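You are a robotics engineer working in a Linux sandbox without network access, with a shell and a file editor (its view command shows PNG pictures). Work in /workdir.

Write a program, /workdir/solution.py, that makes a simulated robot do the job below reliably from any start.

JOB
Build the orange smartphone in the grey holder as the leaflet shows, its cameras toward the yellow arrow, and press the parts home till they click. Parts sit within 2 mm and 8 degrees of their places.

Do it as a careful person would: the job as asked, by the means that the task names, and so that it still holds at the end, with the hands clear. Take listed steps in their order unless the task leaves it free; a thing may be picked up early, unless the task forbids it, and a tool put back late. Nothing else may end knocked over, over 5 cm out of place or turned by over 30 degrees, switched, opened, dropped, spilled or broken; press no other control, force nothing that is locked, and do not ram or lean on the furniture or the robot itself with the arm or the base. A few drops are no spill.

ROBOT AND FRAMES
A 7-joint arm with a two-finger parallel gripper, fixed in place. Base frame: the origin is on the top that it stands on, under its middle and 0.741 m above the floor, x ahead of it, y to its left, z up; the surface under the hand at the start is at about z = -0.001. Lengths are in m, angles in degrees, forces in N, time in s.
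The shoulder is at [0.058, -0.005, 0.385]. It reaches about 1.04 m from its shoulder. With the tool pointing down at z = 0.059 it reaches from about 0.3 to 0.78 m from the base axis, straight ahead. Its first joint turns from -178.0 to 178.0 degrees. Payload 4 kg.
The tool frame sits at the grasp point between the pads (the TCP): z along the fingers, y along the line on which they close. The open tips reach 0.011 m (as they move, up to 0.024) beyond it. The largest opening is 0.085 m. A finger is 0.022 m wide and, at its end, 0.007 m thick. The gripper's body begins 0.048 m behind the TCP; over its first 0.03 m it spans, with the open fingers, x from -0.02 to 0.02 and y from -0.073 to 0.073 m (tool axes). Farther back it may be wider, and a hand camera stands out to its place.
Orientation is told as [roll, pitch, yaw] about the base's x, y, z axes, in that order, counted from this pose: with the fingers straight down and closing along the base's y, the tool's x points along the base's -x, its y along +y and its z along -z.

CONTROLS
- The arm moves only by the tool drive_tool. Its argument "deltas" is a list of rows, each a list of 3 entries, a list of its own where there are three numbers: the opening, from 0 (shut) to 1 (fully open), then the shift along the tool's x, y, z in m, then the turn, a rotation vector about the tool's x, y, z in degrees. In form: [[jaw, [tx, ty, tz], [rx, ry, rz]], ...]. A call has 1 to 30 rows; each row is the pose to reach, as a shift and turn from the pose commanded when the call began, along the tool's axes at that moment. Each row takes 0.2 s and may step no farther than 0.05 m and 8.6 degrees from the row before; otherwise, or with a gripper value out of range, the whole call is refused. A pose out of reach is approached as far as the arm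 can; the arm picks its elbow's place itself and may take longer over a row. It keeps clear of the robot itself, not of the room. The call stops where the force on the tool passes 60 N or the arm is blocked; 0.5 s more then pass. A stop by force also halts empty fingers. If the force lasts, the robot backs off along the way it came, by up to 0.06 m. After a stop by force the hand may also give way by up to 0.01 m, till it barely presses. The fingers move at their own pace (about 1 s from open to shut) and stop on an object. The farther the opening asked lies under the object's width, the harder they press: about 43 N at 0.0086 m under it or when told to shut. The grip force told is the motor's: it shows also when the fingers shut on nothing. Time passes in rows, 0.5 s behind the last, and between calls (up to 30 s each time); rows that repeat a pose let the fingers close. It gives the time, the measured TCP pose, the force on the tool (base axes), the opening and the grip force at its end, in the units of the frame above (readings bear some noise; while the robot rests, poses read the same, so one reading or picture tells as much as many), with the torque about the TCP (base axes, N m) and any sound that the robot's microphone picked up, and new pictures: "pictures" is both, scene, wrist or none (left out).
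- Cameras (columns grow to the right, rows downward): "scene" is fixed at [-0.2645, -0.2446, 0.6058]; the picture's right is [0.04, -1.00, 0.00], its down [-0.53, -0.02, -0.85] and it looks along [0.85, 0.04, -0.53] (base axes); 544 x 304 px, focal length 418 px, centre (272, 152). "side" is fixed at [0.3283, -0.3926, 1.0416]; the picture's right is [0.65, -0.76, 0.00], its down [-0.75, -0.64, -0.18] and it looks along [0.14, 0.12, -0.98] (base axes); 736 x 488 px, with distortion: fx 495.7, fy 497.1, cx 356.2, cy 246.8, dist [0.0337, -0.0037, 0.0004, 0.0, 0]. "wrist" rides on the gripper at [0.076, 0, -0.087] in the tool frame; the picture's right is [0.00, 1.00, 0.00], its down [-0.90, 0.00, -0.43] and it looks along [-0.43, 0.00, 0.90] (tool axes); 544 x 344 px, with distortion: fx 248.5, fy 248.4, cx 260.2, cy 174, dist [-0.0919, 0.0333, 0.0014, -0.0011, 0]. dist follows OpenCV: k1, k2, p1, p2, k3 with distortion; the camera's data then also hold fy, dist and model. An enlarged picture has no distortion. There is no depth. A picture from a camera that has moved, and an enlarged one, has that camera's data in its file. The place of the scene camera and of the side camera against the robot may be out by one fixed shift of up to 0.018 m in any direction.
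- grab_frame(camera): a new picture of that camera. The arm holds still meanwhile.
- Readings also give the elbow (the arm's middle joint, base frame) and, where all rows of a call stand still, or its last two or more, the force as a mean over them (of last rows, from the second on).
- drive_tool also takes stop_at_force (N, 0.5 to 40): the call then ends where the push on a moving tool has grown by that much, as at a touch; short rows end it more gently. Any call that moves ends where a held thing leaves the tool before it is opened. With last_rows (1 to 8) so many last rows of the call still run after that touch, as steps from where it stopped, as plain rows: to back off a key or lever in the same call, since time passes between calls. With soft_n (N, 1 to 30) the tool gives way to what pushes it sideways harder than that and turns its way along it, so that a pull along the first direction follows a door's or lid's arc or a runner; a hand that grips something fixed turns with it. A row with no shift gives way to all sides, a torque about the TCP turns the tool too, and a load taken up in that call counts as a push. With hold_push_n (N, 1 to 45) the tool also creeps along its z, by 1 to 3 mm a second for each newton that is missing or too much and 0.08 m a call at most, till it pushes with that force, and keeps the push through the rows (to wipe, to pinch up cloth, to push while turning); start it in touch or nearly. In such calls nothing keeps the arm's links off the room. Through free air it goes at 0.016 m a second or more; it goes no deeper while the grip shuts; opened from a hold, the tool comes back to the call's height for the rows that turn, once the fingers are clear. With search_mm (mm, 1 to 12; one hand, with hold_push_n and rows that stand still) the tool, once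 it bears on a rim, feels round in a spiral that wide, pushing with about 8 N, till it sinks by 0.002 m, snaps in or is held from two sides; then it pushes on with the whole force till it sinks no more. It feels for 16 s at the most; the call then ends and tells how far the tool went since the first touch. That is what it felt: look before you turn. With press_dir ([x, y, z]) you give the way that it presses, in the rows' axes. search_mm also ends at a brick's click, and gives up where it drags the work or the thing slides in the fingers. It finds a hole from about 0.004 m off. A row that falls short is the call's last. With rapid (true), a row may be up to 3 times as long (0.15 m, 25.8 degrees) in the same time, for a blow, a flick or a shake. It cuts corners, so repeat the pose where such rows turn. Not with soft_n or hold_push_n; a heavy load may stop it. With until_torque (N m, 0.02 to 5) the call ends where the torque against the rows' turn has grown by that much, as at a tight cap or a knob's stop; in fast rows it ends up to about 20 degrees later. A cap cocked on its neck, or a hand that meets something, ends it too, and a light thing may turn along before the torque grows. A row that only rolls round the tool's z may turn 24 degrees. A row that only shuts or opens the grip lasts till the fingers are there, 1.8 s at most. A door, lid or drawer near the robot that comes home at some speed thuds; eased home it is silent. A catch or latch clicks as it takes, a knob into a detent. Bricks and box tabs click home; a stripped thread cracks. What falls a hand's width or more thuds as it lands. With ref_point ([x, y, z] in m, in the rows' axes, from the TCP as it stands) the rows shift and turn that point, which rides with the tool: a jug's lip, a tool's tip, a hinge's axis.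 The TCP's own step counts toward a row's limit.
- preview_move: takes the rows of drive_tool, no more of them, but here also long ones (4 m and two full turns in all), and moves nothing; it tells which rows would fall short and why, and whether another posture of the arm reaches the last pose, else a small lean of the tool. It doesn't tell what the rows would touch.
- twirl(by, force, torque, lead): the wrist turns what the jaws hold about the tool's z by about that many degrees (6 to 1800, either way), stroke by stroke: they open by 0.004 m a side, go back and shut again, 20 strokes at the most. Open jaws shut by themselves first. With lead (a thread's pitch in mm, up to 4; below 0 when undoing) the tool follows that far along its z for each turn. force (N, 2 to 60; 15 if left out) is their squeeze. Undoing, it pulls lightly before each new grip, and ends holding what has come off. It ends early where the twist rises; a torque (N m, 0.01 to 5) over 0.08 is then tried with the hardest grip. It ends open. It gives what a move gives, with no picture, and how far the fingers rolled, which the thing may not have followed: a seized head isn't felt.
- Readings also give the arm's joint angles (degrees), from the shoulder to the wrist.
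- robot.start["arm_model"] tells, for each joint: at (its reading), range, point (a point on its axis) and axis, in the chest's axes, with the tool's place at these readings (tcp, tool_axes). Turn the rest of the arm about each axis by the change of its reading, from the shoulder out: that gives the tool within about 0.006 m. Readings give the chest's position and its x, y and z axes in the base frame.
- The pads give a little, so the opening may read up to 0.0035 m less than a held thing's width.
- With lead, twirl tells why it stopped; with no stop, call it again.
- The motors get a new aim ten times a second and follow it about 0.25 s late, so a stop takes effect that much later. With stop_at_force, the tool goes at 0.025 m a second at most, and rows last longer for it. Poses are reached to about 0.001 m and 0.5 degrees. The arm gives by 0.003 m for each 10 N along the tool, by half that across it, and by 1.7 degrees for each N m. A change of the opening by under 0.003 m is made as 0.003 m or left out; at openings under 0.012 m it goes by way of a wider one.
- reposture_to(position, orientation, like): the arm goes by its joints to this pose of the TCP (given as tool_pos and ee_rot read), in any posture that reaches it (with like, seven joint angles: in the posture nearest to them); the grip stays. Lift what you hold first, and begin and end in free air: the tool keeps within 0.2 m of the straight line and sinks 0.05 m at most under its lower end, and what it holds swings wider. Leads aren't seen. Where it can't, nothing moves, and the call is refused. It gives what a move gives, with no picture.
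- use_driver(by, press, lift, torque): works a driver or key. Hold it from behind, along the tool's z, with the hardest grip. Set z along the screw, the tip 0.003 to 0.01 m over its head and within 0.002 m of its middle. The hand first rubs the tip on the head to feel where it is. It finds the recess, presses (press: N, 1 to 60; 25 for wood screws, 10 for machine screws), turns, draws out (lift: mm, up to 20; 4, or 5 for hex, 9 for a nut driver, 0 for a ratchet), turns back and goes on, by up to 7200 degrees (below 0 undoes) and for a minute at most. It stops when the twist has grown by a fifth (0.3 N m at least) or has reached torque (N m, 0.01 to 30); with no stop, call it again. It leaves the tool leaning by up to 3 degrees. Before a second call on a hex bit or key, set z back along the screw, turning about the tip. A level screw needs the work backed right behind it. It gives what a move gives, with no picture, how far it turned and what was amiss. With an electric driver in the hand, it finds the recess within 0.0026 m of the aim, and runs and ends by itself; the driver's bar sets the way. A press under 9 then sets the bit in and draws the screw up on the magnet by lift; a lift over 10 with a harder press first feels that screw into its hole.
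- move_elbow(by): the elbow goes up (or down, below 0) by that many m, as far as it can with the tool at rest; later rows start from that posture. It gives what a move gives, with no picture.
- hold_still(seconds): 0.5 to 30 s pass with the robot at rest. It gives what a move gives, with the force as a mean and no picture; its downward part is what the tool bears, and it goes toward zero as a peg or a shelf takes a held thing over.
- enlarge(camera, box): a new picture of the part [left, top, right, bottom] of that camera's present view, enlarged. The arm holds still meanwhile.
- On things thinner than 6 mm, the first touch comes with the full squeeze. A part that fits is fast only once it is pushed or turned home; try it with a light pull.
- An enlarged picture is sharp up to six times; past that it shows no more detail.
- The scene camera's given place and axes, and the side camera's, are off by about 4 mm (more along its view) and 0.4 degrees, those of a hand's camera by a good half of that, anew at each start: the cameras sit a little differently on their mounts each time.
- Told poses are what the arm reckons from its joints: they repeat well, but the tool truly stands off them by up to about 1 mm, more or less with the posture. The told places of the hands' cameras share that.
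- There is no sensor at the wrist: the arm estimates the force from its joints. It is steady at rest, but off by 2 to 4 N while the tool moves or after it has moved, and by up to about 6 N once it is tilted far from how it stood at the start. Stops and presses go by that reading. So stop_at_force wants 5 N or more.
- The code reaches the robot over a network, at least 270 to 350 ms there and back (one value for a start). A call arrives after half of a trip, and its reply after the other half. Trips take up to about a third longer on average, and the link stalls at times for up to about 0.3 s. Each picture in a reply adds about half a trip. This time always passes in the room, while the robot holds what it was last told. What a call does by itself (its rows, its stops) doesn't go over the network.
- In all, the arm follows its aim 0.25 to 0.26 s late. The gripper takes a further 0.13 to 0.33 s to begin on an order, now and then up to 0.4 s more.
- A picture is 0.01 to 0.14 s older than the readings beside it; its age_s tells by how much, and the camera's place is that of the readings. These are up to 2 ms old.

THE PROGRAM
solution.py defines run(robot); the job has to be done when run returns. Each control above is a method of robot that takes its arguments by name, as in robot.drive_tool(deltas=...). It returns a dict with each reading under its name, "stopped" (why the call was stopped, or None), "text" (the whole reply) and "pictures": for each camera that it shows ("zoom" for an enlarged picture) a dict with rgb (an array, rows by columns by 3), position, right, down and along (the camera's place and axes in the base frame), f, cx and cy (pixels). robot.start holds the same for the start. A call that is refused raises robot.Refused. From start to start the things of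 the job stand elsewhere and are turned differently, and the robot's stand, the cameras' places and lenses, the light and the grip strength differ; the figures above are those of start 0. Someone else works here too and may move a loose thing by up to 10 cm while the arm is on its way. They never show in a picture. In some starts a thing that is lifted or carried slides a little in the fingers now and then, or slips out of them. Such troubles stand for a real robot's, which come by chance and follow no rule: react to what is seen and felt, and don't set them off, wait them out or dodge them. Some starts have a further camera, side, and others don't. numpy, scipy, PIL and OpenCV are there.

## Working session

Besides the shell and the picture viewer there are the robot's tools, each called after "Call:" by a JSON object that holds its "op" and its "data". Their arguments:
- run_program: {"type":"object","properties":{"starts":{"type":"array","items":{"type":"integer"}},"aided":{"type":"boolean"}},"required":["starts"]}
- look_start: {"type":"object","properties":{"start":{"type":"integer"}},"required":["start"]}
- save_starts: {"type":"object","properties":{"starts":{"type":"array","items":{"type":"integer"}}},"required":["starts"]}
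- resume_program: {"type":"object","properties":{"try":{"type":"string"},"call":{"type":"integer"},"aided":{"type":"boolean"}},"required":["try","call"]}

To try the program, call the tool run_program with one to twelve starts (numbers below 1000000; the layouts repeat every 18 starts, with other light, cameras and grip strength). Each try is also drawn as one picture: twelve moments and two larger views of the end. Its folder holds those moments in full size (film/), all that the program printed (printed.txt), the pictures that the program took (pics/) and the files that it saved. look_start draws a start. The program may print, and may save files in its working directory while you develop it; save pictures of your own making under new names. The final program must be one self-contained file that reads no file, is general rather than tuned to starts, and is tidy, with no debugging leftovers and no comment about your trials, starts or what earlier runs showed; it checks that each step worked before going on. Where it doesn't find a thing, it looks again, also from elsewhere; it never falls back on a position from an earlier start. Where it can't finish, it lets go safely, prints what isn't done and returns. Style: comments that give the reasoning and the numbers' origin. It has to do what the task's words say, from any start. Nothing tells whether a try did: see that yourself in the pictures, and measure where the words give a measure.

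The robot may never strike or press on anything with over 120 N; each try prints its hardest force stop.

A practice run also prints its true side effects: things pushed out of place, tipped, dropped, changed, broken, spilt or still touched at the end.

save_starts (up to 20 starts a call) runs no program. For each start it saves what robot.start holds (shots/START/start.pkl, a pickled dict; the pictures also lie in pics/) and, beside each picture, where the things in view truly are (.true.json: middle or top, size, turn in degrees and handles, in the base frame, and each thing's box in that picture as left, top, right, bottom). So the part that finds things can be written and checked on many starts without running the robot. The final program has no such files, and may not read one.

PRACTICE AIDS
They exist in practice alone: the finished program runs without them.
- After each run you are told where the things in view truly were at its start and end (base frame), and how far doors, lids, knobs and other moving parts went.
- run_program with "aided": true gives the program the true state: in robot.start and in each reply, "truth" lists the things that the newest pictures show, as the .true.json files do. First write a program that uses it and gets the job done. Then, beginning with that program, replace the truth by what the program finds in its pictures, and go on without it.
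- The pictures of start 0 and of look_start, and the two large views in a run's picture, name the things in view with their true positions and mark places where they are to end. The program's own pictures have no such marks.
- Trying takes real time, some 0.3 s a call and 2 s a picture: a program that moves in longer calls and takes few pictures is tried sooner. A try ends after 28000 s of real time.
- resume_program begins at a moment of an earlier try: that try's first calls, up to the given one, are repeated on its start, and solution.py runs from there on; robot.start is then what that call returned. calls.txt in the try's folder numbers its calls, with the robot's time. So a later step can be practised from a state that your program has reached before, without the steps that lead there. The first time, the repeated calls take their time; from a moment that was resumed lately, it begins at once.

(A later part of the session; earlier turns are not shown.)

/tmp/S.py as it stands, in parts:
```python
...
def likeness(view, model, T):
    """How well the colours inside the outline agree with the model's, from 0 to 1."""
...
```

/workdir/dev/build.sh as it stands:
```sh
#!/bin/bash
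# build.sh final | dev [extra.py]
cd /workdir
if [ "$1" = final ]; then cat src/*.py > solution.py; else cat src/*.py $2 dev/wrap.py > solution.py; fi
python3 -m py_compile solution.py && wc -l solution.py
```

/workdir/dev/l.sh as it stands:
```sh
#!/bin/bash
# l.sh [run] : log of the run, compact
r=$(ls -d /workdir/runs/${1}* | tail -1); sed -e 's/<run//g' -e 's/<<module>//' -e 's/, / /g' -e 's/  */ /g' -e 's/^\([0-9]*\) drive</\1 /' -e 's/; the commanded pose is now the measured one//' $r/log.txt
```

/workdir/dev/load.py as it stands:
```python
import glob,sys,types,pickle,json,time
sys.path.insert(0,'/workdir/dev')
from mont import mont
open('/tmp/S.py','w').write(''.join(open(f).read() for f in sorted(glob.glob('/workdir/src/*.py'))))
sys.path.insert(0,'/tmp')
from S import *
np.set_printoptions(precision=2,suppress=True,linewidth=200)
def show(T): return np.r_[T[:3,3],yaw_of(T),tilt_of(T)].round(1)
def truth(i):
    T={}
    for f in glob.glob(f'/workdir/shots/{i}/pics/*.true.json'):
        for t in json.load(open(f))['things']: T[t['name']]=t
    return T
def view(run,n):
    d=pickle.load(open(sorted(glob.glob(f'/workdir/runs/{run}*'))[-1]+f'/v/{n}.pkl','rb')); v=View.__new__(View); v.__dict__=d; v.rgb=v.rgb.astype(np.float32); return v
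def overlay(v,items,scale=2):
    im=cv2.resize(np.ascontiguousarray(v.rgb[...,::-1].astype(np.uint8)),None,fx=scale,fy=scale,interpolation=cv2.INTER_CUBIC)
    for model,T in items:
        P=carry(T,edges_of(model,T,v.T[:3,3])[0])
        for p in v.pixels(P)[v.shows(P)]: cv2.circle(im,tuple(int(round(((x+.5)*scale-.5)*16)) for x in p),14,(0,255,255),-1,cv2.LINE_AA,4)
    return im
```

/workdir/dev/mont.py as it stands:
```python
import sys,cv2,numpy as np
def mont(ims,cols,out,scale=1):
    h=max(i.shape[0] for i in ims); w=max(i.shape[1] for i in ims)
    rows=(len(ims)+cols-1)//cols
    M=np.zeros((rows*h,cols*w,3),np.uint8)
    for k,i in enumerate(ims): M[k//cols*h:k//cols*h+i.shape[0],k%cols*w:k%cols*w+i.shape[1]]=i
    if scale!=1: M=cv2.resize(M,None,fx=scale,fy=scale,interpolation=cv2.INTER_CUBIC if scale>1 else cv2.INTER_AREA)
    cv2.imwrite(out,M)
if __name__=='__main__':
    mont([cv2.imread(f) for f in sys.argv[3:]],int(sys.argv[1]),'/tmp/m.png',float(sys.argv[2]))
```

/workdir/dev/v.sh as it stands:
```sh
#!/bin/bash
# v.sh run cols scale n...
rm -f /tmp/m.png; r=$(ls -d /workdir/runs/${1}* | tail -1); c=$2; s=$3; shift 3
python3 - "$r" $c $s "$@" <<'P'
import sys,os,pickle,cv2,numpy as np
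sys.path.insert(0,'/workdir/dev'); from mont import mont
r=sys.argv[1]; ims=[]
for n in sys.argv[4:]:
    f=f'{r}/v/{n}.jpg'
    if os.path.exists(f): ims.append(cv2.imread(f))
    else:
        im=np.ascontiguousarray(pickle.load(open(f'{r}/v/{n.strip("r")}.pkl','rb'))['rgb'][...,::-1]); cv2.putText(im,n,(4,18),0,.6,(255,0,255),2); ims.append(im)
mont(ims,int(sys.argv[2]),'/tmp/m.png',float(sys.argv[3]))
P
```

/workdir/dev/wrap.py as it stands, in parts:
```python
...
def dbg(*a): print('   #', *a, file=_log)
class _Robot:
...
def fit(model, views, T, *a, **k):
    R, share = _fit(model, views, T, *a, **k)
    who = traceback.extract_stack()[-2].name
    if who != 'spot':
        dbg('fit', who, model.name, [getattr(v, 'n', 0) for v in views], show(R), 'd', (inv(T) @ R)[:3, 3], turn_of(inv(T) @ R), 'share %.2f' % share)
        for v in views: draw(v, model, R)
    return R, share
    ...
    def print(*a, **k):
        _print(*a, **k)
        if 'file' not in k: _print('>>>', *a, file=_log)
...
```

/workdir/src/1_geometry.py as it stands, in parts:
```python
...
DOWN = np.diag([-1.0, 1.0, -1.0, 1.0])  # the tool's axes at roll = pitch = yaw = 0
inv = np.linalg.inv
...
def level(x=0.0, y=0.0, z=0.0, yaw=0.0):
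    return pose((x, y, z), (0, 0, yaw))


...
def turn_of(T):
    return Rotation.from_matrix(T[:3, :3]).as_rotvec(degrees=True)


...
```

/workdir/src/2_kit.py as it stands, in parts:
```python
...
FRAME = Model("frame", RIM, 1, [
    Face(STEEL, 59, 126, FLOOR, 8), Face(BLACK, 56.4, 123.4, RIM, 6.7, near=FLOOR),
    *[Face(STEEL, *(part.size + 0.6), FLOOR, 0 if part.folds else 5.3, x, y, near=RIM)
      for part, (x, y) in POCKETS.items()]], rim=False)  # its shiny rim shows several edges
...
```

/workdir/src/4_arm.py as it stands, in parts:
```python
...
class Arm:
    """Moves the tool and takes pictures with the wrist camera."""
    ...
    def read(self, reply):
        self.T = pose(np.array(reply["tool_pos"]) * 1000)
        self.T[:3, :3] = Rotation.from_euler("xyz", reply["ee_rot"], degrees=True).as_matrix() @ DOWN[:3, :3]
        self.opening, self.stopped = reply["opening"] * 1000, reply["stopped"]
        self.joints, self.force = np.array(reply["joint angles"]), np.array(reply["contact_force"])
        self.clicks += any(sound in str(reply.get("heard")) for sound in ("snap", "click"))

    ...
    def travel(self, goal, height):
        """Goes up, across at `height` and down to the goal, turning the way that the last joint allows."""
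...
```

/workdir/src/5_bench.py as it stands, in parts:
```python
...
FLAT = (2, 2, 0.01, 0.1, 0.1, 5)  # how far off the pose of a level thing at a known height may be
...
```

```bash
cd /workdir && dev/l.sh 019 | grep "RES\|>>>" | cut -c1-200 | head -70; wc -l src/*
```

```text
 # RES survey 44 missing ['memory card reader'] cpu 358
 # RES feel 49 z 16.26 off -4.21
 # RES ====== frame call 51 real 557
 # RES plan frame [395.08 -126.15 4.9 -53.84 0.0] ('w' np.float64(59.0) 'yaw' -90 'shift' np.float64(0.0) 'lean' 0 'foot -0.4' 'turn' 0 'doubts' 0)
 # RES plan frame [394.28 -125.69 2.43 -53.79 0.0] ('w' np.float64(59.0) 'yaw' -90 'shift' np.float64(0.0) 'lean' 0 'foot -0.4' 'turn' 0 'doubts' 0)
 # RES hold 62 [-0.22 0.64 0.21] [ 1.21 -0. 0.6 ] o 58.9
 # RES hold 65 [-0.19 0.52 0.2 ] [1.23 0.02 0.57] o 58.9
 # RES hold 81 [-0.19 0.53 0.2 ] [ 1.13 -0.04 0.45] o 58.9
 # RES hold 85 [-0.17 0.54 0.19] [1.25 0.03 0.47] o 58.9
 # RES hold 91 [-0.16 0.49 0.19] [ 1.25 -0.04 0.45] o 58.9
 # RES inspect 96 frame [0.77 -0.48 -0.01 -0.22 0.1]
 # RES feel 98 z 18.46 off -0.20
 # RES inspect 103 frame [0.83 -0.34 -0.01 -0.21 0.08]
 # RES ====== headphone jack call 103 real 654
 # RES plan headphone jack [469.51 77.87 4.05 125.9 0.0] ('w' np.float64(14.0) 'yaw' 180 'shift' np.float64(0.0) 'lean' 0 'foot 0.3' 'turn' 180 'doubts' 0)
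 # RES plan headphone jack [468.72 77.98 2.76 126.09 0.0] ('w' np.float64(14.0) 'yaw' 0 'shift' np.float64(0.0) 'lean' 0 'foot 0.3' 'turn' 180 'doubts' 0)
 # RES plan headphone jack [468.18 78.1 2.56 126.25 0.0] ('w' np.float64(14.0) 'yaw' 0 'shift' np.float64(0.0) 'lean' 0 'foot 0.3' 'turn' 180 'doubts' 0)
 # RES hold 115 [-0.15 0.11 0.32] [ 0.22 0.53 -0.31] o 14.0
 # RES hold 118 [-0.14 0.13 0.31] [ 0.31 0.53 -0.2 ] o 14.0
 # RES hold 122 [-0.09 0.13 0.31] [ 0.26 0.47 -0.06] o 14.0
 # RES hold 125 [-0.15 0.12 0.31] [ 0.31 0.56 -0.16] o 14.0
 # RES inspect 129 headphone jack [0.19 -0.05 0.0 0.22 0.02]
 # RES feel 131 z 22.46 off -0.20
 # RES inspect 137 headphone jack [-0.24 -0.1 -0.0 0.21 0.01]
 # RES ====== earpiece call 137 real 703
 # RES plan earpiece [522.51 5.55 3.76 126.46 0.0] ('w' np.float64(9.0) 'yaw' 180 'shift' 0.0 'lean' 0 'foot 0.3' 'turn' 180 'doubts' 0)
 # RES plan earpiece [522.43 4.94 1.85 126.24 0.0] ('w' np.float64(9.0) 'yaw' 0 'shift' 0.0 'lean' 0 'foot 0.3' 'turn' 180 'doubts' 0)
 # RES plan earpiece [521.21 5.88 1.85 126.05 0.0] ('w' np.float64(9.0) 'yaw' 180 'shift' 0.0 'lean' 0 'foot 0.3' 'turn' 180 'doubts' 0)
 # RES plan earpiece [522.38 4.73 1.4 126.25 0.0] ('w' np.float64(9.0) 'yaw' 180 'shift' 0.0 'lean' 0 'foot 0.3' 'turn' 180 'doubts' 0)
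 # RES hold 152 [ 0.22 -0.09 0.09] [-0.22 0.71 -0.19] o 8.7
 # RES ====== earpiece call 159 real 748
 # RES plan earpiece [589.11 -74.84 -7.99 126.72 0.21] ('w' np.float64(9.0) 'yaw' 180 'shift' 0.0 'lean' 0 'foot 0.3' 'turn' 180 'doubts' 0)
 # RES plan earpiece [588.87 -74.88 -9.46 126.78 0.0] ('w' np.float64(9.0) 'yaw' 180 'shift' 0.0 'lean' 0 'foot 0.3' 'turn' 180 'doubts' 0)
 # RES hold 170 [-0. -0.06 0.31] [ 0.39 -1.06 -0.04] o 8.7
 # RES hold 173 [ 0.04 -0.08 0.31] [ 0.43 -1.37 -0.19] o 8.7
 # RES hold 175 [ 0.03 -0.08 0.31] [ 0.47 -1.48 -0.23] o 8.7
 # RES hold 178 [ 0.04 -0.07 0.3 ] [ 0.5 -1.43 -0.22] o 8.7
 # RES inspect 182 earpiece [-0.05 -0.23 0.0 -0.33 0.04]
 # RES feel 184 z 21.66 off -0.20
 # RES inspect 190 earpiece [-0.29 -0.19 0.0 -0.81 0.05]
 # RES ====== front camera call 190 real 791
 # RES plan front camera [495.6 42.12 3.74 122.86 0.0] ('w' np.float64(9.0) 'yaw' 180 'shift' np.float64(-6.5) 'lean' 0 'foot 0.9' 'turn' 180 'doubts' 0)
 # RES plan front camera [494.41 42.06 2.65 126.11 0.0] ('w' np.float64(9.0) 'yaw' 0 'shift' np.float64(6.5) 'lean' 0 'foot 0.9' 'turn' 180 'doubts' 0)
 # RES plan front camera [494.44 42.3 2.89 126.16 0.0] ('w' np.float64(9.0) 'yaw' 0 'shift' np.float64(6.5) 'lean' 0 'foot 0.9' 'turn' 180 'doubts' 0)
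>>> the fingers missed the front camera; trying again
 # RES ====== front camera call 206 real 814
 # RES plan front camera [494.81 41.8 4.22 126.35 0.0] ('w' np.float64(9.0) 'yaw' 0 'shift' np.float64(6.5) 'lean' 0 'foot 0.9' 'turn' 180 'doubts' 0)
>>> the front camera is not where it was; trying again
 # RES ====== front camera call 209 real 817
 # RES survey 250 missing ['memory card reader'] cpu 385
 # RES plan front camera [870.6 -137.55 -0.35 27.27 0.0] ('w' np.float64(9.0) 'yaw' 180 'shift' np.float64(0.0) 'lean' 25 'foot 0.3' 'turn' None 'doubts' 10)
>>> the front camera is not where it was; trying again
 # RES ====== front camera call 256 real 880
 # RES survey 302 missing ['memory card reader'] cpu 400
 # RES plan front camera [623.22 -156.72 -0.22 -138.71 0.0] ('w' np.float64(9.0) 'yaw' 90 'shift' np.float64(-6.5) 'lean' 0 'foot 0.9' 'turn' -90 'doubts' 0)
>>> the front camera is not where it was; trying again
 # RES ====== front camera call 305 real 951
 # RES survey 348 missing ['memory card reader'] cpu 415
 # RES plan front camera [489.6 -49.83 -0.12 -51.06 0.0] ('w' np.float64(9.0) 'yaw' 0 'shift' np.float64(-6.5) 'lean' 0 'foot 0.9' 'turn' 0 'doubts' 0)
>>> the front camera is not where it was; trying again
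 # RES ====== front camera call 351 real 1021
 # RES survey 394 missing ['front camera' 'memory card reader'] cpu 430
>>> the front camera is not in sight; trying again
>>> Traceback (most recent call last):
>>> calls 395 real 1078 cpu 430
   63 src/1_geometry.py
  189 src/2_kit.py
  214 src/3_vision.py
  180 src/4_arm.py
  145 src/5_bench.py
  348 src/6_job.py
 1139 total
```

```bash
cd /workdir && dev/l.sh 019 | sed -e 's/<fit_part.*build//; s/<_fp2//; s/<fit_part//' | awk '/^(14[3-9]|15[0-2]|19[4-9]|20[0-9]|13[0-6]) /{p=1} /^(153|210|137) /{p=0} p' | cut -c1-210; dev/v.sh 019 4 0.8 62 65 91 96 118 129 152 195 209 >/dev/null 2>&1 || ls runs/019*/v | tr '\n' ' '
```

```text
130 follow<move<feel 5 t 592.7 [641.5 -168.7 51.4] [0.1 -0.1 135.6] F [-0.1 -1.0 1.3] o 0.0 32.1 
131 touch<feel<g 15 {'stop_at_force': 6.0} t 595.6 [642.0 -168.8 46.0] [0.1 -0.1 135.1] F [-0.3 0.0 1.9] o 0.0 33.2 row 10: the force on the tool changed b 
 # RES feel 131 z 22.46 off -0.20
132 press 2 t 596.8 [642.5 -168.9 45.9] [0.1 0.0 135.1] F [-1.3 0.7 6.4] o 0.0 32.8 
133 press 2 t 597.9 [642.5 -168.9 45.8] [0.1 0.1 135.1] F [-2.7 0.5 10.9] o 0.0 32.5 
134 press 2 t 599.1 [642.5 -168.9 45.7] [0.0 0.2 135.1] F [-3.5 1.1 15.2] o 0.0 33.2 
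135 rise<press 5 t 600.9 [640.3 -168.3 54.1] [0.1 -0.1 135.1] F [0.9 -1.2 -0.3] o 0.0 32.5 
136 follow<move<inspect 5 t 602.6 [609.2 -136.1 67.6] [0.0 0.1 135.1] F [0.5 -1.6 1.1] o 0.0 32.5 
143 look<_look2<examine<pick {'box': [211 146 306 206]}
 # spot earpiece 143 [(1.0 '[522.61 4.37 0.65 126.28 1.0]') (1.0 '[522.61 4.37 0.65 126.29 1.01]')] 0.3s
 # spot earpiece 143 [(1.0 '[522.63 4.35 0.6 126.29 1.05]') (1.0 '[522.63 4.34 0.59 126.3 1.06]')] 0.3s
 # spot earpiece 143 [(1.0 '[522.61 4.38 0.67 126.27 0.99]') (1.0 '[522.61 4.38 0.67 126.29 0.99]')] 0.3s
 # fit examine earpiece [143] [522.38 4.73 1.4 126.25 0.05] d [ 0.43 -0.02 0.75] [ 0. 0.05 -0.02] share 1.00
 # RES plan earpiece [522.38 4.73 1.4 126.25 0.0] ('w' np.float64(9.0) 'yaw' 180 'shift' 0.0 'lean' 0 'foot 0.3' 'turn' 180 'doubts' 0)
144 follow<move<pick 4 t 628.6 [522.0 4.5 33.4] [0.0 -0.1 -53.7] F [-0.5 -1.8 1.3] o 14.0 0.1 
145 follow<move<pick 4 t 630.1 [522.2 4.8 29.1] [0.0 -0.1 -53.7] F [0.2 -0.7 0.6] o 14.0 0.2 
146 touch<pick 21 {'stop_at_force': 6.0} t 633.6 [522.1 4.8 20.1] [0.0 0.0 -53.7] F [0.9 -1.6 3.0] o 14.0 0.2 row 13: the force on the tool changed b 
147 settle<pick 9 t 636.1 [522.9 5.4 25.9] [0.0 -0.1 -53.7] F [0.0 -1.2 0.6] o 14.0 0.0 
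148 settle<pick 9 t 638.7 [522.8 4.4 25.7] [0.0 -0.1 -53.7] F [0.3 -2.5 1.2] o 14.0 0.1 
149 grip<pick 1 t 640.2 [522.9 4.5 25.6] [-0.4 0.2 -53.7] F [0.9 -0.7 1.3] o 10.8 0.0 
150 grip<pick 1 t 641.5 [522.9 4.4 25.7] [-0.4 0.2 -53.7] F [0.6 -0.7 1.2] o 8.7 29.2 
151 pick 9 t 644.1 [522.1 4.5 67.6] [-0.4 0.2 -53.7] F [0.6 0.7 -0.1] o 8.7 29.0 
152 look<_look2<pick {'box': [214 183 304 241]}
 # spot earpiece 152 [(0.84 '[521.86 4.7 43.3 126.12 0.54]') (0.44 '[522.78 3.41 43.29 126.18 0.55]')] 0.0s
 # RES hold 152 [ 0.22 -0.09 0.09] [-0.22 0.71 -0.19] o 8.7
194 follow<reposture<travel 5 t 726.8 [490.4 48.4 117.8] [0.2 0.3 126.1] F [-0.3 -1.8 0.6] o 38.9 0.1 [36 49 46 110 -51 44 -15] 
195 reposture<travel<travel<pick 0 t 730.8 [490.9 46.9 117.8] [0.2 0.0 125.9] F [0.1 -2.6 1.0] o 38.9 0.1 [2 42 -6 109 9 30 -68] 
196 follow<move<travel 5 t 732.5 [490.6 47.3 68.0] [-0.2 0.2 126.4] F [-0.4 -1.2 1.4] o 38.9 0.0 [3 48 -5 110 9 22 -68] 
197 look<_look2<examine<pick {'box': [215 140 305 198]}
 # spot front camera 197 [(0.98 '[494.45 42.29 2.89 126.16 0.08]') (0.98 '[494.44 42.29 2.89 126.29 0.07]')] 0.1s
 # spot front camera 197 [(0.98 '[494.46 42.27 2.95 126.16 0.14]') (0.98 '[494.47 42.26 2.95 126.29 0.15]')] 0.1s
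 # spot front camera 197 [(0.98 '[494.47 42.26 2.95 126.16 0.15]') (0.98 '[494.47 42.26 2.95 126.28 0.14]')] 0.1s
 # fit examine front camera [197] [494.44 42.3 2.89 126.16 0.0] d [ 0. -0. 0.] [0. 0. 0.01] share 1.00
 # RES plan front camera [494.44 42.3 2.89 126.16 0.0] ('w' np.float64(9.0) 'yaw' 0 'shift' np.float64(6.5) 'lean' 0 'foot 0.9' 'turn' 180 'doubts' 0)
198 follow<move<pick 4 t 735.4 [490.1 48.4 36.8] [-0.1 -0.4 125.9] F [-0.3 -2.8 1.3] o 14.0 0.1 
199 follow<move<pick 4 t 737.0 [490.8 47.7 30.6] [0.1 0.1 126.4] F [0.4 -0.7 1.2] o 14.0 0.0 
200 touch<pick 21 {'stop_at_force': 6.0} t 740.7 [490.5 47.1 20.3] [0.1 0.0 126.4] F [-0.8 0.1 2.4] o 14.0 0.0 row 15: the force on the tool changed b 
 # fit pick front camera [197] [494.81 41.8 4.22 126.35 0.06] d [-0.02 -0. -0. ] [0. 0.06 0.19] share 1.00
201 settle<pick 9 t 743.3 [491.5 47.3 29.1] [0.1 0.1 126.4] F [1.1 -0.4 0.7] o 14.0 0.0 
202 settle<pick 9 t 745.9 [490.8 47.2 29.1] [0.1 0.1 126.4] F [1.2 -1.6 1.9] o 14.0 0.1 
203 grip<pick 1 t 747.3 [490.8 47.2 29.1] [0.1 0.1 126.4] F [1.2 -1.4 2.0] o 10.8 0.0 
204 grip<pick 1 t 749.2 [491.2 47.2 28.8] [0.1 0.1 126.4] F [-0.1 -1.7 1.6] o 6.0 0.0 
>>> the fingers missed the front camera; trying again
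205 grip<recover<build 1 t 750.6 [491.2 47.3 28.9] [0.1 0.1 126.4] F [-0.2 -1.7 1.7] o 14.0 0.1 
206 follow<move<recover 4 t 752.2 [491.0 46.9 68.1] [0.1 0.1 126.4] F [0.6 -1.1 1.2] o 14.0 0.0 
 # RES ====== front camera call 206 real 814
 # RES plan front camera [494.81 41.8 4.22 126.35 0.0] ('w' np.float64(9.0) 'yaw' 0 'shift' np.float64(6.5) 'lean' 0 'foot 0.9' 'turn' 180 'doubts' 0)
207 follow<travel<travel 6 t 755.2 [490.9 46.9 67.9] [0.1 0.1 126.4] F [0.7 -0.9 1.2] o 38.9 0.0 [3 48 -4 109 8 23 -67] 
208 look<_look2<examine<pick {'box': [214 141 304 199]}
>>> the front camera is not where it was; trying again
209 follow<move<recover 4 t 757.6 [491.0 47.0 79.5] [0.1 0.1 126.4] F [-0.7 0.5 0.1] o 38.9 0.1 
 # RES ====== front camera call 209 real 817
0.jpg 10.jpg 10.pkl 103.jpg 103.pkl 105.jpg 105.pkl 107.jpg 107.pkl 115.jpg 115.pkl 118.jpg 118.pkl 12.pkl 122.jpg 122.pkl 125.jpg 125.pkl 129.jpg 129.pkl 13.jpg 13.pkl 137.jpg 137.pkl 139.jpg 139.pkl 14.jpg 14.pkl 141.jpg 141.pkl 143.jpg 143.pkl 15.jpg 15.pkl 152.jpg 152.pkl 161.jpg 161.pkl 17.pkl 170.jpg 170.pkl 173.jpg 173.pkl 175.jpg 175.pkl 178.jpg 178.pkl 18.jpg 18.pkl 182.jpg 182.pkl 19.jpg 19.pkl 190.jpg 190.pkl 192.jpg 192.pkl 197.jpg 197.pkl 208.pkl 21.pkl 211.pkl 212.jpg 212.pkl 213.pkl 214.pkl 215.jpg 215.pkl 217.pkl 218.pkl 219.jpg 219.pkl 22.jpg 22.pkl 220.jpg 220.pkl 222.pkl 223.pkl 224.pkl 226.pkl 227.jpg 227.pkl 229.pkl 230.jpg 230.pkl 232.pkl 233.pkl 234.pkl 236.pkl 237.pkl 238.pkl 24.pkl 240.pkl 241.jpg 241.pkl 243.pkl 244.pkl 246.pkl 247.pkl 249.pkl 25.jpg 25.pkl 250.pkl 254.pkl 258.pkl 259.jpg 259.pkl 260.jpg 260.pkl 262.pkl 263.jpg 263.pkl 264.jpg 264.pkl 266.pkl 267.pkl 269.pkl 27.pkl 270.pkl 271.pkl 273.pkl 274.pkl 276.pkl 277.pkl 278.jpg 278.pkl 28.jpg 28.pkl 280.pkl 281.pkl 282.pkl 284.pkl 285.jpg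 285.pkl 286.pkl 288.pkl 289.jpg 289.pkl 290.pkl 292.pkl 293.pkl 298.pkl 299.pkl 3.jpg 3.pkl 301.pkl 302.pkl 304.jpg 304.pkl 307.pkl 308.jpg 308.pkl 309.jpg 309.pkl 31.pkl 310.jpg 310.pkl 311.jpg 311.pkl 313.pkl 314.pkl 316.pkl 317.pkl 318.pkl 32.jpg 32.pkl 320.pkl 321.jpg 321.pkl 322.jpg 322.pkl 324.pkl 325.jpg 325.pkl 326.jpg 326.pkl 327.pkl 329.pkl 330.pkl 332.pkl 333.pkl 335.pkl 336.pkl 338.pkl 339.pkl 34.pkl 341.pkl 342.pkl 344.pkl 345.pkl 347.pkl 348.jpg 348.pkl 35.jpg 35.pkl 350.pkl 353.pkl 354.jpg 354.pkl 355.jpg 355.pkl 356.jpg 356.pkl 357.jpg 357.pkl 359.pkl 360.jpg 360.pkl 362.pkl 363.jpg 363.pkl 365.pkl 366.pkl 367.pkl 368.pkl 37.pkl 370.pkl 371.jpg 371.pkl 373.pkl 374.jpg 374.pkl 375.pkl 377.pkl 378.jpg 378.pkl 38.jpg 38.pkl 380.pkl 381.jpg 381.pkl 382.pkl 384.pkl 385.pkl 387.pkl 388.pkl 390.pkl 391.pkl 393.pkl 394.pkl 4.jpg 4.pkl 40.pkl 41.jpg 41.pkl 43.pkl 44.jpg 44.pkl 46.jpg 46.pkl 5.jpg 5.pkl 51.jpg 51.pkl 53.jpg 53.pkl 62.jpg 62.pkl 65.jpg 65.pkl 7.pkl 8.jpg 8.pkl 81.jpg 81.pkl 85.jpg 85.pkl 9.jpg 9.pkl 91.jpg 91.pkl 96.jpg 96.pkl 
```

```bash
cd /workdir && cat > dev/l.sh <<'P'
#!/bin/bash
# l.sh [run] [from to] : log of the run, compact
r=$(ls -d /workdir/runs/${1}* | tail -1); sed -e 's/<run//g' -e 's/<<module>//' -e 's/, / /g' -e 's/  */ /g' -e 's/^\([0-9]*\) drive</\1 /' -e 's/np.float64(\([^)]*\))/\1/g' -e 's/<fit_part//; s/<_fp2//; s/<build//; s/<_look2//; s/<g / /; s/: the force on the tool changed b//' -e "s/'//g" $r/log.txt | awk -v a=${2:-0} -v b=${3:-99999} '/^[0-9]+ /{n=$1} n+0>=a && n+0<=b' | cut -c1-190
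P
dev/l.sh 019 | grep "touch"; dev/l.sh 019 62 96; dev/v.sh 019 4 0.8 62 65 91 96 118 129 197 208
```

```text
49 touch<feel 30 {stop_at_force: 6.0} t 425.0 [591.9 -189.5 39.8] [0.3 0.1 160.6] F [0.1 -1.9 3.4] o 0.0 32.3 row 21 
56 touch<pick 21 {stop_at_force: 6.0} t 440.3 [394.8 -125.3 13.9] [-0.1 0.0 -144.1] F [0.2 0.2 1.2] o 64.4 0.1 row 15 
92 touch<place 12 {stop_at_force: 6.0} t 520.0 [591.4 -188.7 35.8] [-0.1 -0.9 -134.8] F [1.1 -1.0 1.5] o 58.9 20.2 row 10 
98 touch<feel 15 {stop_at_force: 6.0} t 530.0 [590.8 -188.2 42.0] [-0.4 -0.2 -134.5] F [0.1 -0.6 3.2] o 0.0 32.7 row 9y 
110 touch<pick 21 {stop_at_force: 6.0} t 557.5 [468.5 78.3 20.1] [0.2 -0.1 126.3] F [1.1 -0.7 1.4] o 18.9 0.1 row 15 
131 touch<feel 15 {stop_at_force: 6.0} t 595.6 [642.0 -168.8 46.0] [0.1 -0.1 135.1] F [-0.3 0.0 1.9] o 0.0 33.2 row 10 
146 touch<pick 21 {stop_at_force: 6.0} t 633.6 [522.1 4.8 20.1] [0.0 0.0 -53.7] F [0.9 -1.6 3.0] o 14.0 0.2 row 13 
157 touch<lay_aside 17 {stop_at_force: 6.0} t 658.5 [589.5 -75.3 16.3] [-0.3 0.9 -53.1] F [1.4 -0.2 3.6] o 8.7 28.6 row 14 
164 touch<pick 21 {stop_at_force: 6.0} t 670.6 [588.9 -75.1 16.4] [0.2 -0.4 -53.1] F [-0.6 -1.6 1.9] o 14.0 0.7 row 7y 
184 touch<feel 15 {stop_at_force: 6.0} t 704.7 [627.3 -149.7 45.2] [-0.2 -0.2 -44.5] F [0.9 -1.0 2.2] o 0.0 32.8 row 11 
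200 touch<pick 21 {stop_at_force: 6.0} t 740.7 [490.5 47.1 20.3] [0.1 0.0 126.4] F [-0.8 0.1 2.4] o 14.0 0.0 row 15 
62 look<pick {box: [62 69 453 316]}
 # spot frame 62 [(0.54 [394.67 -124.53 49.26 -53.5 1.21])] 0.0s
 # RES hold 62 [-0.22 0.64 0.21] [ 1.21 -0. 0.6 ] o 58.9
63 follow<travel<travel 12 t 454.7 [591.4 -188.7 68.3] [0.1 -1.0 -135.3] F [-0.3 -1.2 1.0] o 58.9 20.8 [-33 61 -27 80 34 48 40] 
64 follow<move<travel 4 t 456.2 [590.9 -188.8 47.9] [-0.2 -1.4 -134.8] F [-0.1 -0.9 0.9] o 58.9 20.8 [-33 63 -26 79 34 46 40] 
65 look<place {box: [15 12 503 320]}
 # spot frame 65 [(0.53 [590.77 -188.57 29.65 -44.23 0.28])] 0.0s
 # RES hold 65 [-0.19 0.52 0.2 ] [1.23 0.02 0.57] o 58.9
 # fit locate holder [65] [591.0 -188.78 -7.24 -44.61 0.01] d [-0.04 -0.12 -0. ] [ 0.01 -0. -0. ] share 0.50
66 settle<place 9 t 459.2 [591.5 -189.3 41.1] [0.1 -1.0 -135.3] F [-0.5 -0.4 2.0] o 58.9 20.8 
67 settle<place 9 t 461.8 [591.3 -188.9 41.0] [0.2 -1.6 -135.2] F [0.5 -0.9 1.4] o 58.9 20.8 
68 settle<place 9 t 464.4 [590.4 -189.0 40.9] [-0.1 -1.3 -135.2] F [0.3 -0.2 1.7] o 58.9 20.8 
69 settle<place 9 t 467.0 [590.9 -188.9 40.5] [-0.1 -1.3 -135.2] F [-0.3 -0.6 0.6] o 58.9 20.5 
70 settle<place 9 t 469.5 [591.3 -189.0 41.2] [-0.1 -1.3 -135.2] F [0.9 -1.0 0.2] o 58.9 20.1 
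71 settle<place 9 t 472.1 [591.4 -189.0 40.9] [-0.1 -1.3 -135.2] F [0.6 -1.4 1.1] o 58.9 20.2 
72 settle<place 9 t 474.7 [590.9 -189.2 40.9] [-0.1 -1.3 -135.2] F [-0.5 -0.6 0.8] o 58.9 21.0 
73 settle<place 9 t 477.2 [590.8 -189.2 40.9] [-0.1 -1.3 -135.2] F [-1.4 -0.8 2.1] o 58.9 20.1 
74 settle<place 9 t 479.8 [591.7 -189.0 40.9] [-0.1 -1.3 -135.2] F [-0.3 -0.7 0.7] o 58.9 20.2 
75 settle<place 9 t 482.4 [590.7 -189.2 41.2] [-0.1 -1.3 -135.2] F [-0.6 0.0 1.2] o 58.9 20.3 
76 settle<place 9 t 485.0 [590.7 -189.2 41.4] [-0.1 -1.3 -135.2] F [-0.6 -0.4 1.5] o 58.9 20.4 
77 settle<place 9 t 487.5 [591.4 -188.2 40.8] [-0.1 -1.3 -135.2] F [0.4 -1.4 1.7] o 58.9 20.5 
78 settle<place 9 t 490.1 [590.9 -189.6 40.9] [-0.1 -1.3 -135.2] F [1.2 -1.5 0.4] o 58.9 20.2 
79 settle<place 9 t 492.7 [590.7 -189.1 40.5] [-0.1 -1.3 -135.2] F [-0.9 0.7 1.6] o 58.9 20.3 
80 settle<place 9 t 495.2 [591.5 -189.0 41.4] [-0.1 -1.3 -135.2] F [0.5 -1.6 0.6] o 58.9 20.4 
81 look<place {box: [2 10 509 331]}
 # spot frame 81 [(0.53 [591.43 -188.76 23.14 -44.75 0.18])] 0.0s
 # RES hold 81 [-0.19 0.53 0.2 ] [ 1.13 -0.04 0.45] o 58.9
 # fit locate holder [81] [591.19 -188.81 -7.24 -44.67 0.01] d [ 0.16 0.11 -0. ] [-0.01 -0. -0.06] share 0.53
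82 settle<place 9 t 498.3 [591.3 -189.2 41.0] [0.2 -0.9 -135.2] F [1.3 -0.5 1.5] o 58.9 20.3 
83 settle<place 9 t 500.8 [591.1 -188.6 40.6] [-0.2 -1.3 -135.2] F [1.0 -0.9 1.5] o 58.9 20.5 
84 settle<place 9 t 503.4 [591.0 -189.0 40.6] [0.1 -1.0 -135.2] F [-0.1 -0.6 2.5] o 58.9 20.5 
85 look<place {box: [0 9 513 333]}
 # spot frame 85 [(0.54 [591.06 -188.75 22.33 -44.73 0.26])] 0.0s
 # RES hold 85 [-0.17 0.54 0.19] [1.25 0.03 0.47] o 58.9
 # fit locate holder [85] [591.22 -189.03 -7.24 -44.58 0.02] d [ 0.17 -0.13 -0. ] [ 0.02 -0.01 0.09] share 0.50
86 settle<place 9 t 506.4 [591.6 -189.3 41.2] [0.0 -1.2 -135.0] F [0.5 -0.9 1.1] o 58.9 21.2 
87 settle<place 9 t 509.0 [591.0 -189.6 41.1] [0.0 -1.2 -135.0] F [1.0 -1.3 1.3] o 58.9 20.0 
88 settle<place 9 t 511.6 [591.0 -189.2 41.3] [0.0 -1.2 -135.0] F [-0.3 -0.3 1.5] o 58.9 19.6 
89 settle<place 9 t 514.1 [591.4 -189.1 40.9] [0.0 -1.2 -135.0] F [0.5 -0.2 0.9] o 58.9 20.3 
90 settle<place 9 t 516.7 [591.3 -189.2 41.0] [0.0 -1.2 -135.0] F [0.7 -0.9 1.7] o 58.9 20.1 
91 look<place {box: [2 10 512 332]}
 # spot frame 91 [(0.54 [591.26 -189.01 22.73 -44.55 0.06])] 0.0s
 # RES hold 91 [-0.16 0.49 0.19] [ 1.25 -0.04 0.45] o 58.9
 # fit locate holder [91] [591.11 -188.85 -7.24 -44.68 0.02] d [-0.21 0.05 -0. ] [ 0.02 0. -0.1 ] share 0.52
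92 touch<place 12 {stop_at_force: 6.0} t 520.0 [591.4 -188.7 35.8] [-0.1 -0.9 -134.8] F [1.1 -1.0 1.5] o 58.9 20.2 row 10 
93 grip<let_go<place 1 t 521.5 [591.3 -188.7 35.8] [-0.1 -0.9 -134.8] F [1.0 -1.0 1.6] o 63.7 0.0 
94 rise<let_go<place 5 t 523.3 [591.7 -188.8 47.6] [-0.1 -0.9 -134.8] F [0.9 -1.0 0.2] o 63.7 0.0 
95 follow<move<inspect 5 t 525.1 [559.4 -221.3 67.7] [0.2 -0.2 -134.9] F [1.5 -0.8 0.5] o 0.0 34.6 
96 look<inspect {box: [63 0 449 244]}
 # spot frame 96 [(0.77 [591.15 -189.46 16.25 -44.73 0.1]) (0.77 [591.15 -189.46 16.25 -44.73 0.1])] 0.1s
 # fit locate holder [96] [590.94 -188.58 -7.24 -44.51 0.01] d [-0.31 0.07 0. ] [-0.01 0. 0.17] share 0.55
 # RES inspect 96 frame [0.77 -0.48 -0.01 -0.22 0.1]
```

View /tmp/m.png

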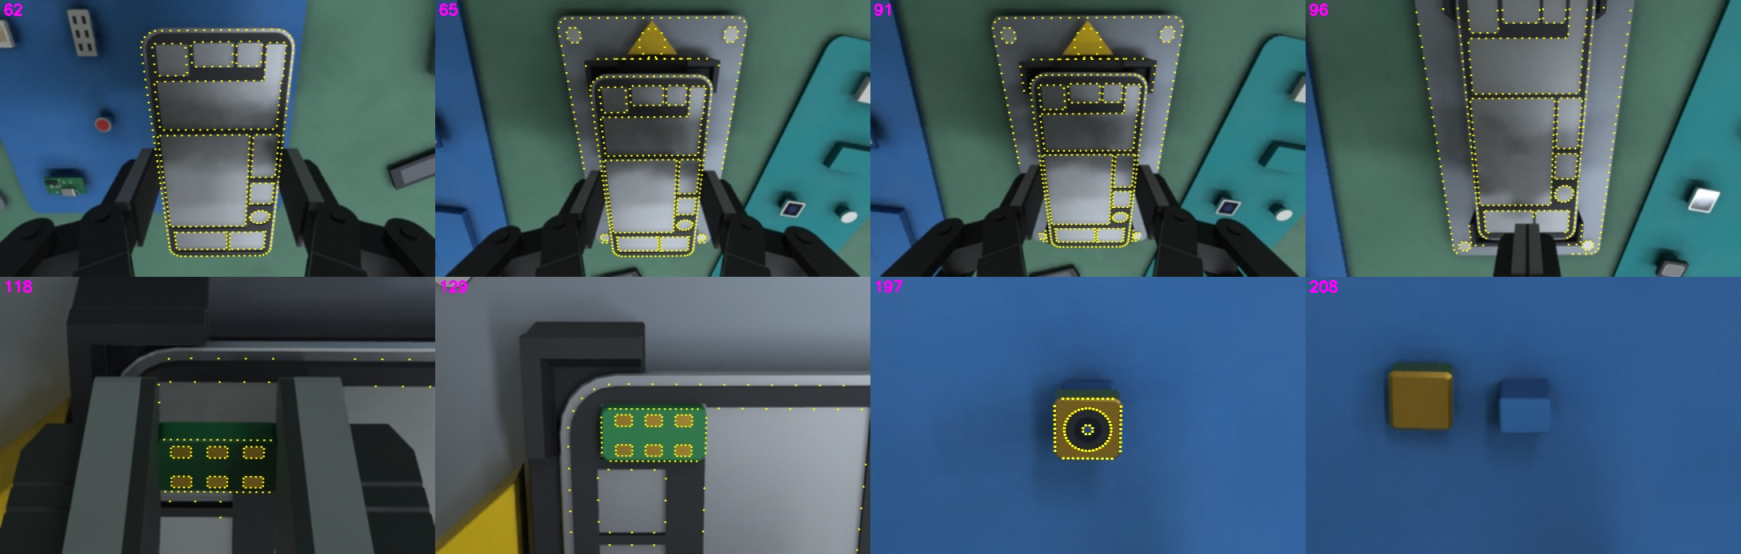

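```bash
cd /workdir && cat > /tmp/a.py <<'P'
exec(open('/workdir/dev/load.py').read())
ims=[]
for n,T in ((62,level(394.67,-124.53,49.26,-53.5)),(53,level(394.28,-125.69,2.95,-53.79))):
    v=view('019',n)
    for sp in (FLAT,(2,2,2,2,2,2)):
        R,s=fit(FRAME,[v],T,sp); print(n,show(R),round(s,2),round(likeness(v,FRAME,R),2),(inv(v.tool)@R)[:3,3],turn_of(R))
    ims.append(overlay(v,[(FRAME,R)],3)[:,400:1250])
mont(ims,2,'/tmp/m.png')
P
python3 /tmp/a.py
```

```text
62 [ 394.8 -124.5   49.3  -53.6    0.9] 0.58 0.89 [ 0.76 -0.21 18.25] [  0.82  -0.38 -53.56]
62 [ 393.8 -125.6   47.   -53.8    0.3] 0.99 0.89 [-0.73  0.14 20.47] [ -0.24   0.15 -53.83]
53 [ 394.4 -125.5    2.9  -53.8    0. ] 0.95 0.93 [-0.89 -0.02 64.75] [  0.04  -0.03 -53.77]
53 [ 394.2 -125.8    2.1  -53.8    0.5] 0.98 0.93 [-1.26  0.03 65.6 ] [ -0.52   0.11 -53.78]
```

View /tmp/m.png

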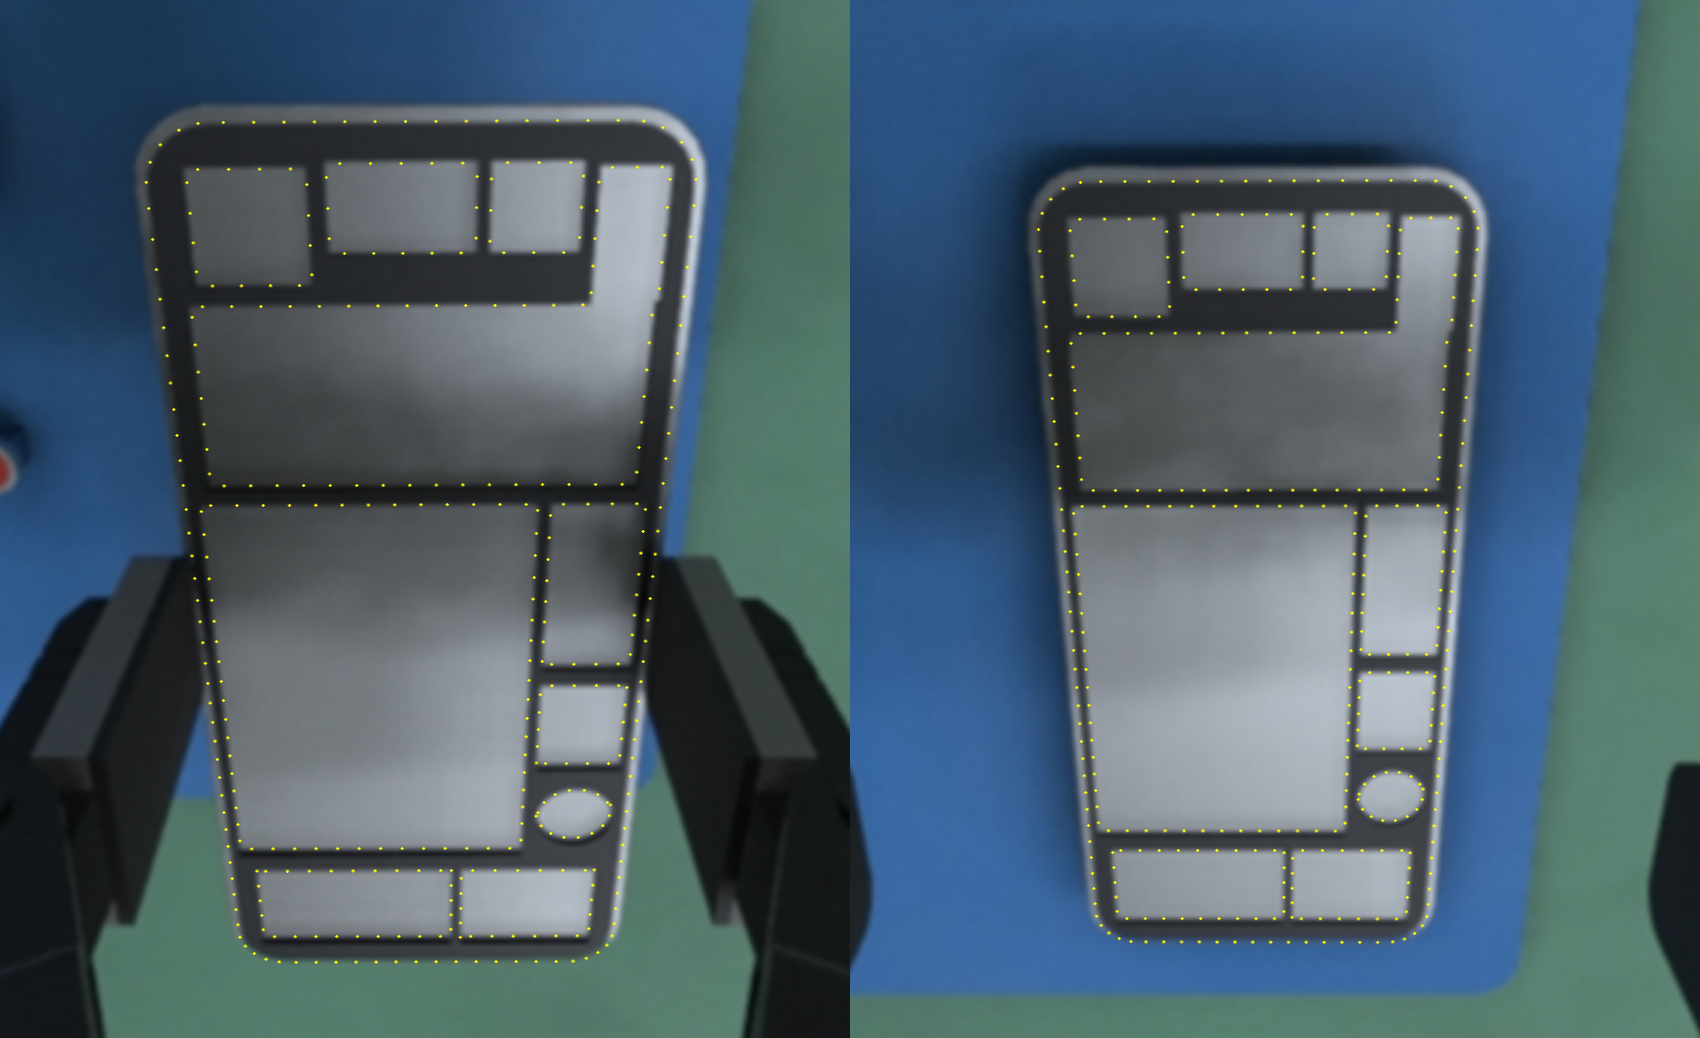

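```bash
cd /workdir && cat > dev/x9.py <<'P'

def run(robot):
    arm=Arm(robot); arm.jaw=10; arm.travel(level(591,-189,120,-135)@DOWN,200)
    R=arm.T[:3,:3]
    def go(rows,**k):
        r=robot.drive_tool(deltas=[[10/85,(R.T@np.array(p,float)/1000).tolist(),[0,0,0]] for p in rows],**k); return np.array(r['tool_pos'])*1000
    O=[(0,0,0)]*5
    pats={'A x1.5':[(1.5,0,0)]*2+O,'B now':[(1.1,1.1,6)]*2+[(0,0,4.5)]*2+O,'C slow':[(3,0,0)]*2+[(x,0,0) for x in (2.5,2,1.5,1,.5)]+O,'D z':[(0,0,4.5)]*2+O,
      'E x1':[(1,0,0)]*2+O,'F one':[(1.5,0,0)]+O,'G y1.5':[(0,1.5,0)]*2+O,'H xy':[(1.1,1.1,0)]*2+O,'I x5':[(5,0,0)]*2+O,'J x.6':[(.6,0,0)]*2+O}
    for k,p in pats.items():
        P=np.array([go(p) for _ in range(12)]); d=P-P.mean(0)
        dbg('RES',k,'mean',P.mean(0),'sd',P.std(0,ddof=1),'dsd',np.diff(P,axis=0).std(0)/1.41,'x',d[:,0].round(1))
    for o in ({},{'stop_at_force':20},{'soft_n':20}):
        P=np.array([go([(.2,0,0)]*4,**o) for _ in range(14)]); dbg('RES steps',o,(P-P[0]).T.round(1))
P
dev/build.sh dev dev/x9.py
```

```text
1256 solution.py
```

Call:
{"op": "run_program", "data": {"starts": [7], "aided": true}}

```text
start 7: the program ran to its end; ended at 353 s after 165 calls; force stops 0; side effects: none; picture: runs/020_start7/film.png
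truly, at the start (base frame, m): small phone frame middle [0.394, -0.125, 0.005], turned -54.0 degrees; phone earpiece middle [0.522, 0.006, 0.005], turned -54.0 degrees; headphone jack middle [0.468, 0.078, 0.005], turned -54.0 degrees; sim reader middle [0.395, -0.033, 0.004], turned -54.0 degrees; memory card reader middle [0.368, 0.004, 0.004], turned -54.0 degrees; vibration motor middle [0.351, -0.066, 0.005], turned -54.0 degrees; phone loudspeaker middle [0.596, -0.332, 0.005], turned -55.0 degrees; rear camera middle [0.549, -0.032, 0.005], turned -54.0 degrees; front camera middle [0.494, 0.043, 0.005], turned -54.0 degrees; small main board middle [0.49, -0.053, 0.004], turned -54.0 degrees; large shield middle [0.448, 0.004, 0.004], turned -54.0 degrees; small shield middle [0.419, 0.044, 0.004], turned -54.0 degrees; charging port board middle [0.288, -0.065, 0.005], turned -54.0 degrees; small phone battery middle [0.539, -0.38, 0.005], turned -55.0 degrees; wide board bracket middle [0.453, -0.272, -0.006], turned -25.0 degrees; narrow antenna bracket middle [0.732, -0.263, 0.002], turned -55.0 degrees
truly, at the end (base frame, m): small phone frame middle [0.394, -0.125, 0.005], turned -54.0 degrees; phone earpiece middle [0.522, 0.006, 0.005], turned -54.0 degrees; headphone jack middle [0.468, 0.078, 0.005], turned -54.0 degrees; sim reader middle [0.395, -0.033, 0.004], turned -54.0 degrees; memory card reader middle [0.368, 0.004, 0.004], turned -54.0 degrees; vibration motor middle [0.351, -0.066, 0.005], turned -54.0 degrees; phone loudspeaker middle [0.596, -0.332, 0.005], turned -55.0 degrees; rear camera middle [0.549, -0.032, 0.005], turned -54.0 degrees; front camera middle [0.494, 0.043, 0.005], turned -54.0 degrees; small main board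 middle [0.49, -0.053, 0.004], turned -54.0 degrees; large shield middle [0.448, 0.004, 0.004], turned -54.0 degrees; small shield middle [0.419, 0.044, 0.004], turned -54.0 degrees; charging port board middle [0.288, -0.065, 0.005], turned -54.0 degrees; small phone battery middle [0.539, -0.38, 0.005], turned -55.0 degrees; wide board bracket middle [0.453, -0.272, -0.006], turned -25.0 degrees; narrow antenna bracket middle [0.732, -0.263, 0.002], turned -55.0 degrees
calls 165 real 163 cpu 1
```

```bash
cd /workdir && dev/l.sh 020 | grep -v "^[0-9]"
```

```text
 # RES A x1.5 mean [ 591.02 -188.54 119.76] sd [0.27 0.09 0.16] dsd [0.31 0.11 0.14] x [ 0.3 -0.5 -0. 0.1 0.1 0.2 -0.4 0.2 0.3 -0.3 0.1 0.1]
 # RES B now mean [ 590.74 -188.71 119.77] sd [0.27 0.15 0.23] dsd [0.27 0.15 0.26] x [-0. -0.1 -0.2 -0.3 0.4 -0.1 0.4 0.4 -0.1 0.3 0.1 -0.3]
 # RES C slow mean [ 590.84 -188.91 119.5 ] sd [0.32 0.19 0.23] dsd [0.32 0.17 0.19] x [-0.3 0.1 0.1 0.1 -0.2 -0.1 0.4 -0.1 -0.3 0.6 0.5 -0.3]
 # RES D z mean [ 590.81 -188.99 119.81] sd [0.1 0.09 0.2 ] dsd [0.08 0.06 0.22] x [-0.2 -0. -0. -0. -0.1 -0. -0. 0.2 0.1 -0. 0.1 -0. ]
 # RES E x1 mean [ 590.82 -188.93 119.51] sd [0.21 0.27 0.17] dsd [0.03 0.18 0.08] x [-0.3 -0.2 -0.1 -0.1 -0.1 -0. -0. 0.1 0.1 0.2 0.3 0.4]
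 # RES F one mean [ 590.97 -188.63 119.86] sd [0.23 0.16 0.16] dsd [0.18 0.14 0.15] x [ 0.2 0.1 0.1 0.1 0. 0.2 -0.3 0. 0.2 -0.3 -0.4 -0.3]
 # RES G y1.5 mean [ 590.68 -188.1 119.52] sd [0.08 0.17 0.11] dsd [0.06 0.13 0.12] x [-0.1 -0.1 -0.1 -0.1 0.1 0.1 0.1 0. 0. -0.1 0. 0. ]
 # RES H xy mean [ 590.75 -188.15 119.67] sd [0.16 0.13 0.11] dsd [0.12 0.12 0.09] x [-0.1 0.1 -0.1 -0.1 -0.1 0.1 -0.1 0.1 0.2 0.4 0.2 -0. ]
 # RES I x5 mean [ 590.86 -188.52 119.72] sd [0.25 0.27 0.32] dsd [0.18 0.18 0.3 ] x [-0.4 -0.4 -0.1 -0.2 0.2 0.2 0.1 -0.3 0. 0.3 0.2 -0.1]
 # RES J x.6 mean [ 590.7 -188.78 119.6 ] sd [0. 0.04 0. ] dsd [0. 0.04 0. ] x [0. 0. 0. 0. 0. 0. 0. 0. 0. 0. 0. 0.]
 # RES steps {} [[ 0. 0. 0. 0. 1. 1. 1. 1. 1. 1. 1. 1.9 1.9 1.9]
 [ 0. 0. 0. 0.1 0.4 0.4 0.4 0.4 0.4 0.4 0.4 0.4 0.3 0.4]
 [ 0. 0. 0. 0. -0.2 -0.1 -0.1 -0.1 -0.1 -0.1 -0.1 -0.1 0. 0. ]]
 # RES steps {stop_at_force: 20} [[ 0. 0. 0. 0. 0.8 0.8 0.8 0.8 1.7 1.7 1.7 1.7 1.7 1.7]
 [ 0. 0. 0. 0. -0.1 -0.1 -0.1 -0.1 0. -0.1 -0.1 -0.1 -0.1 -0.1]
 [ 0. 0. -0.1 0. 0.3 0.2 0.2 0.2 0.2 0.3 0.3 0.3 0.3 0.3]]
 # RES steps {soft_n: 20} [[ 0. 0.8 0.8 0.8 0.8 0.8 0.8 0.8 1.4 1.4 1.4 1.4 2.3 2.4]
 [ 0. 0.3 0.3 0.3 0.3 0.3 0.2 0.2 0. 0. 0. 0. 0.3 0.3]
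 [ 0. -0.4 -0.4 -0.3 -0.4 -0.4 -0.3 -0.4 0. 0. 0. 0. -0.1 -0.1]]
>>> calls 165 real 163 cpu 1
```

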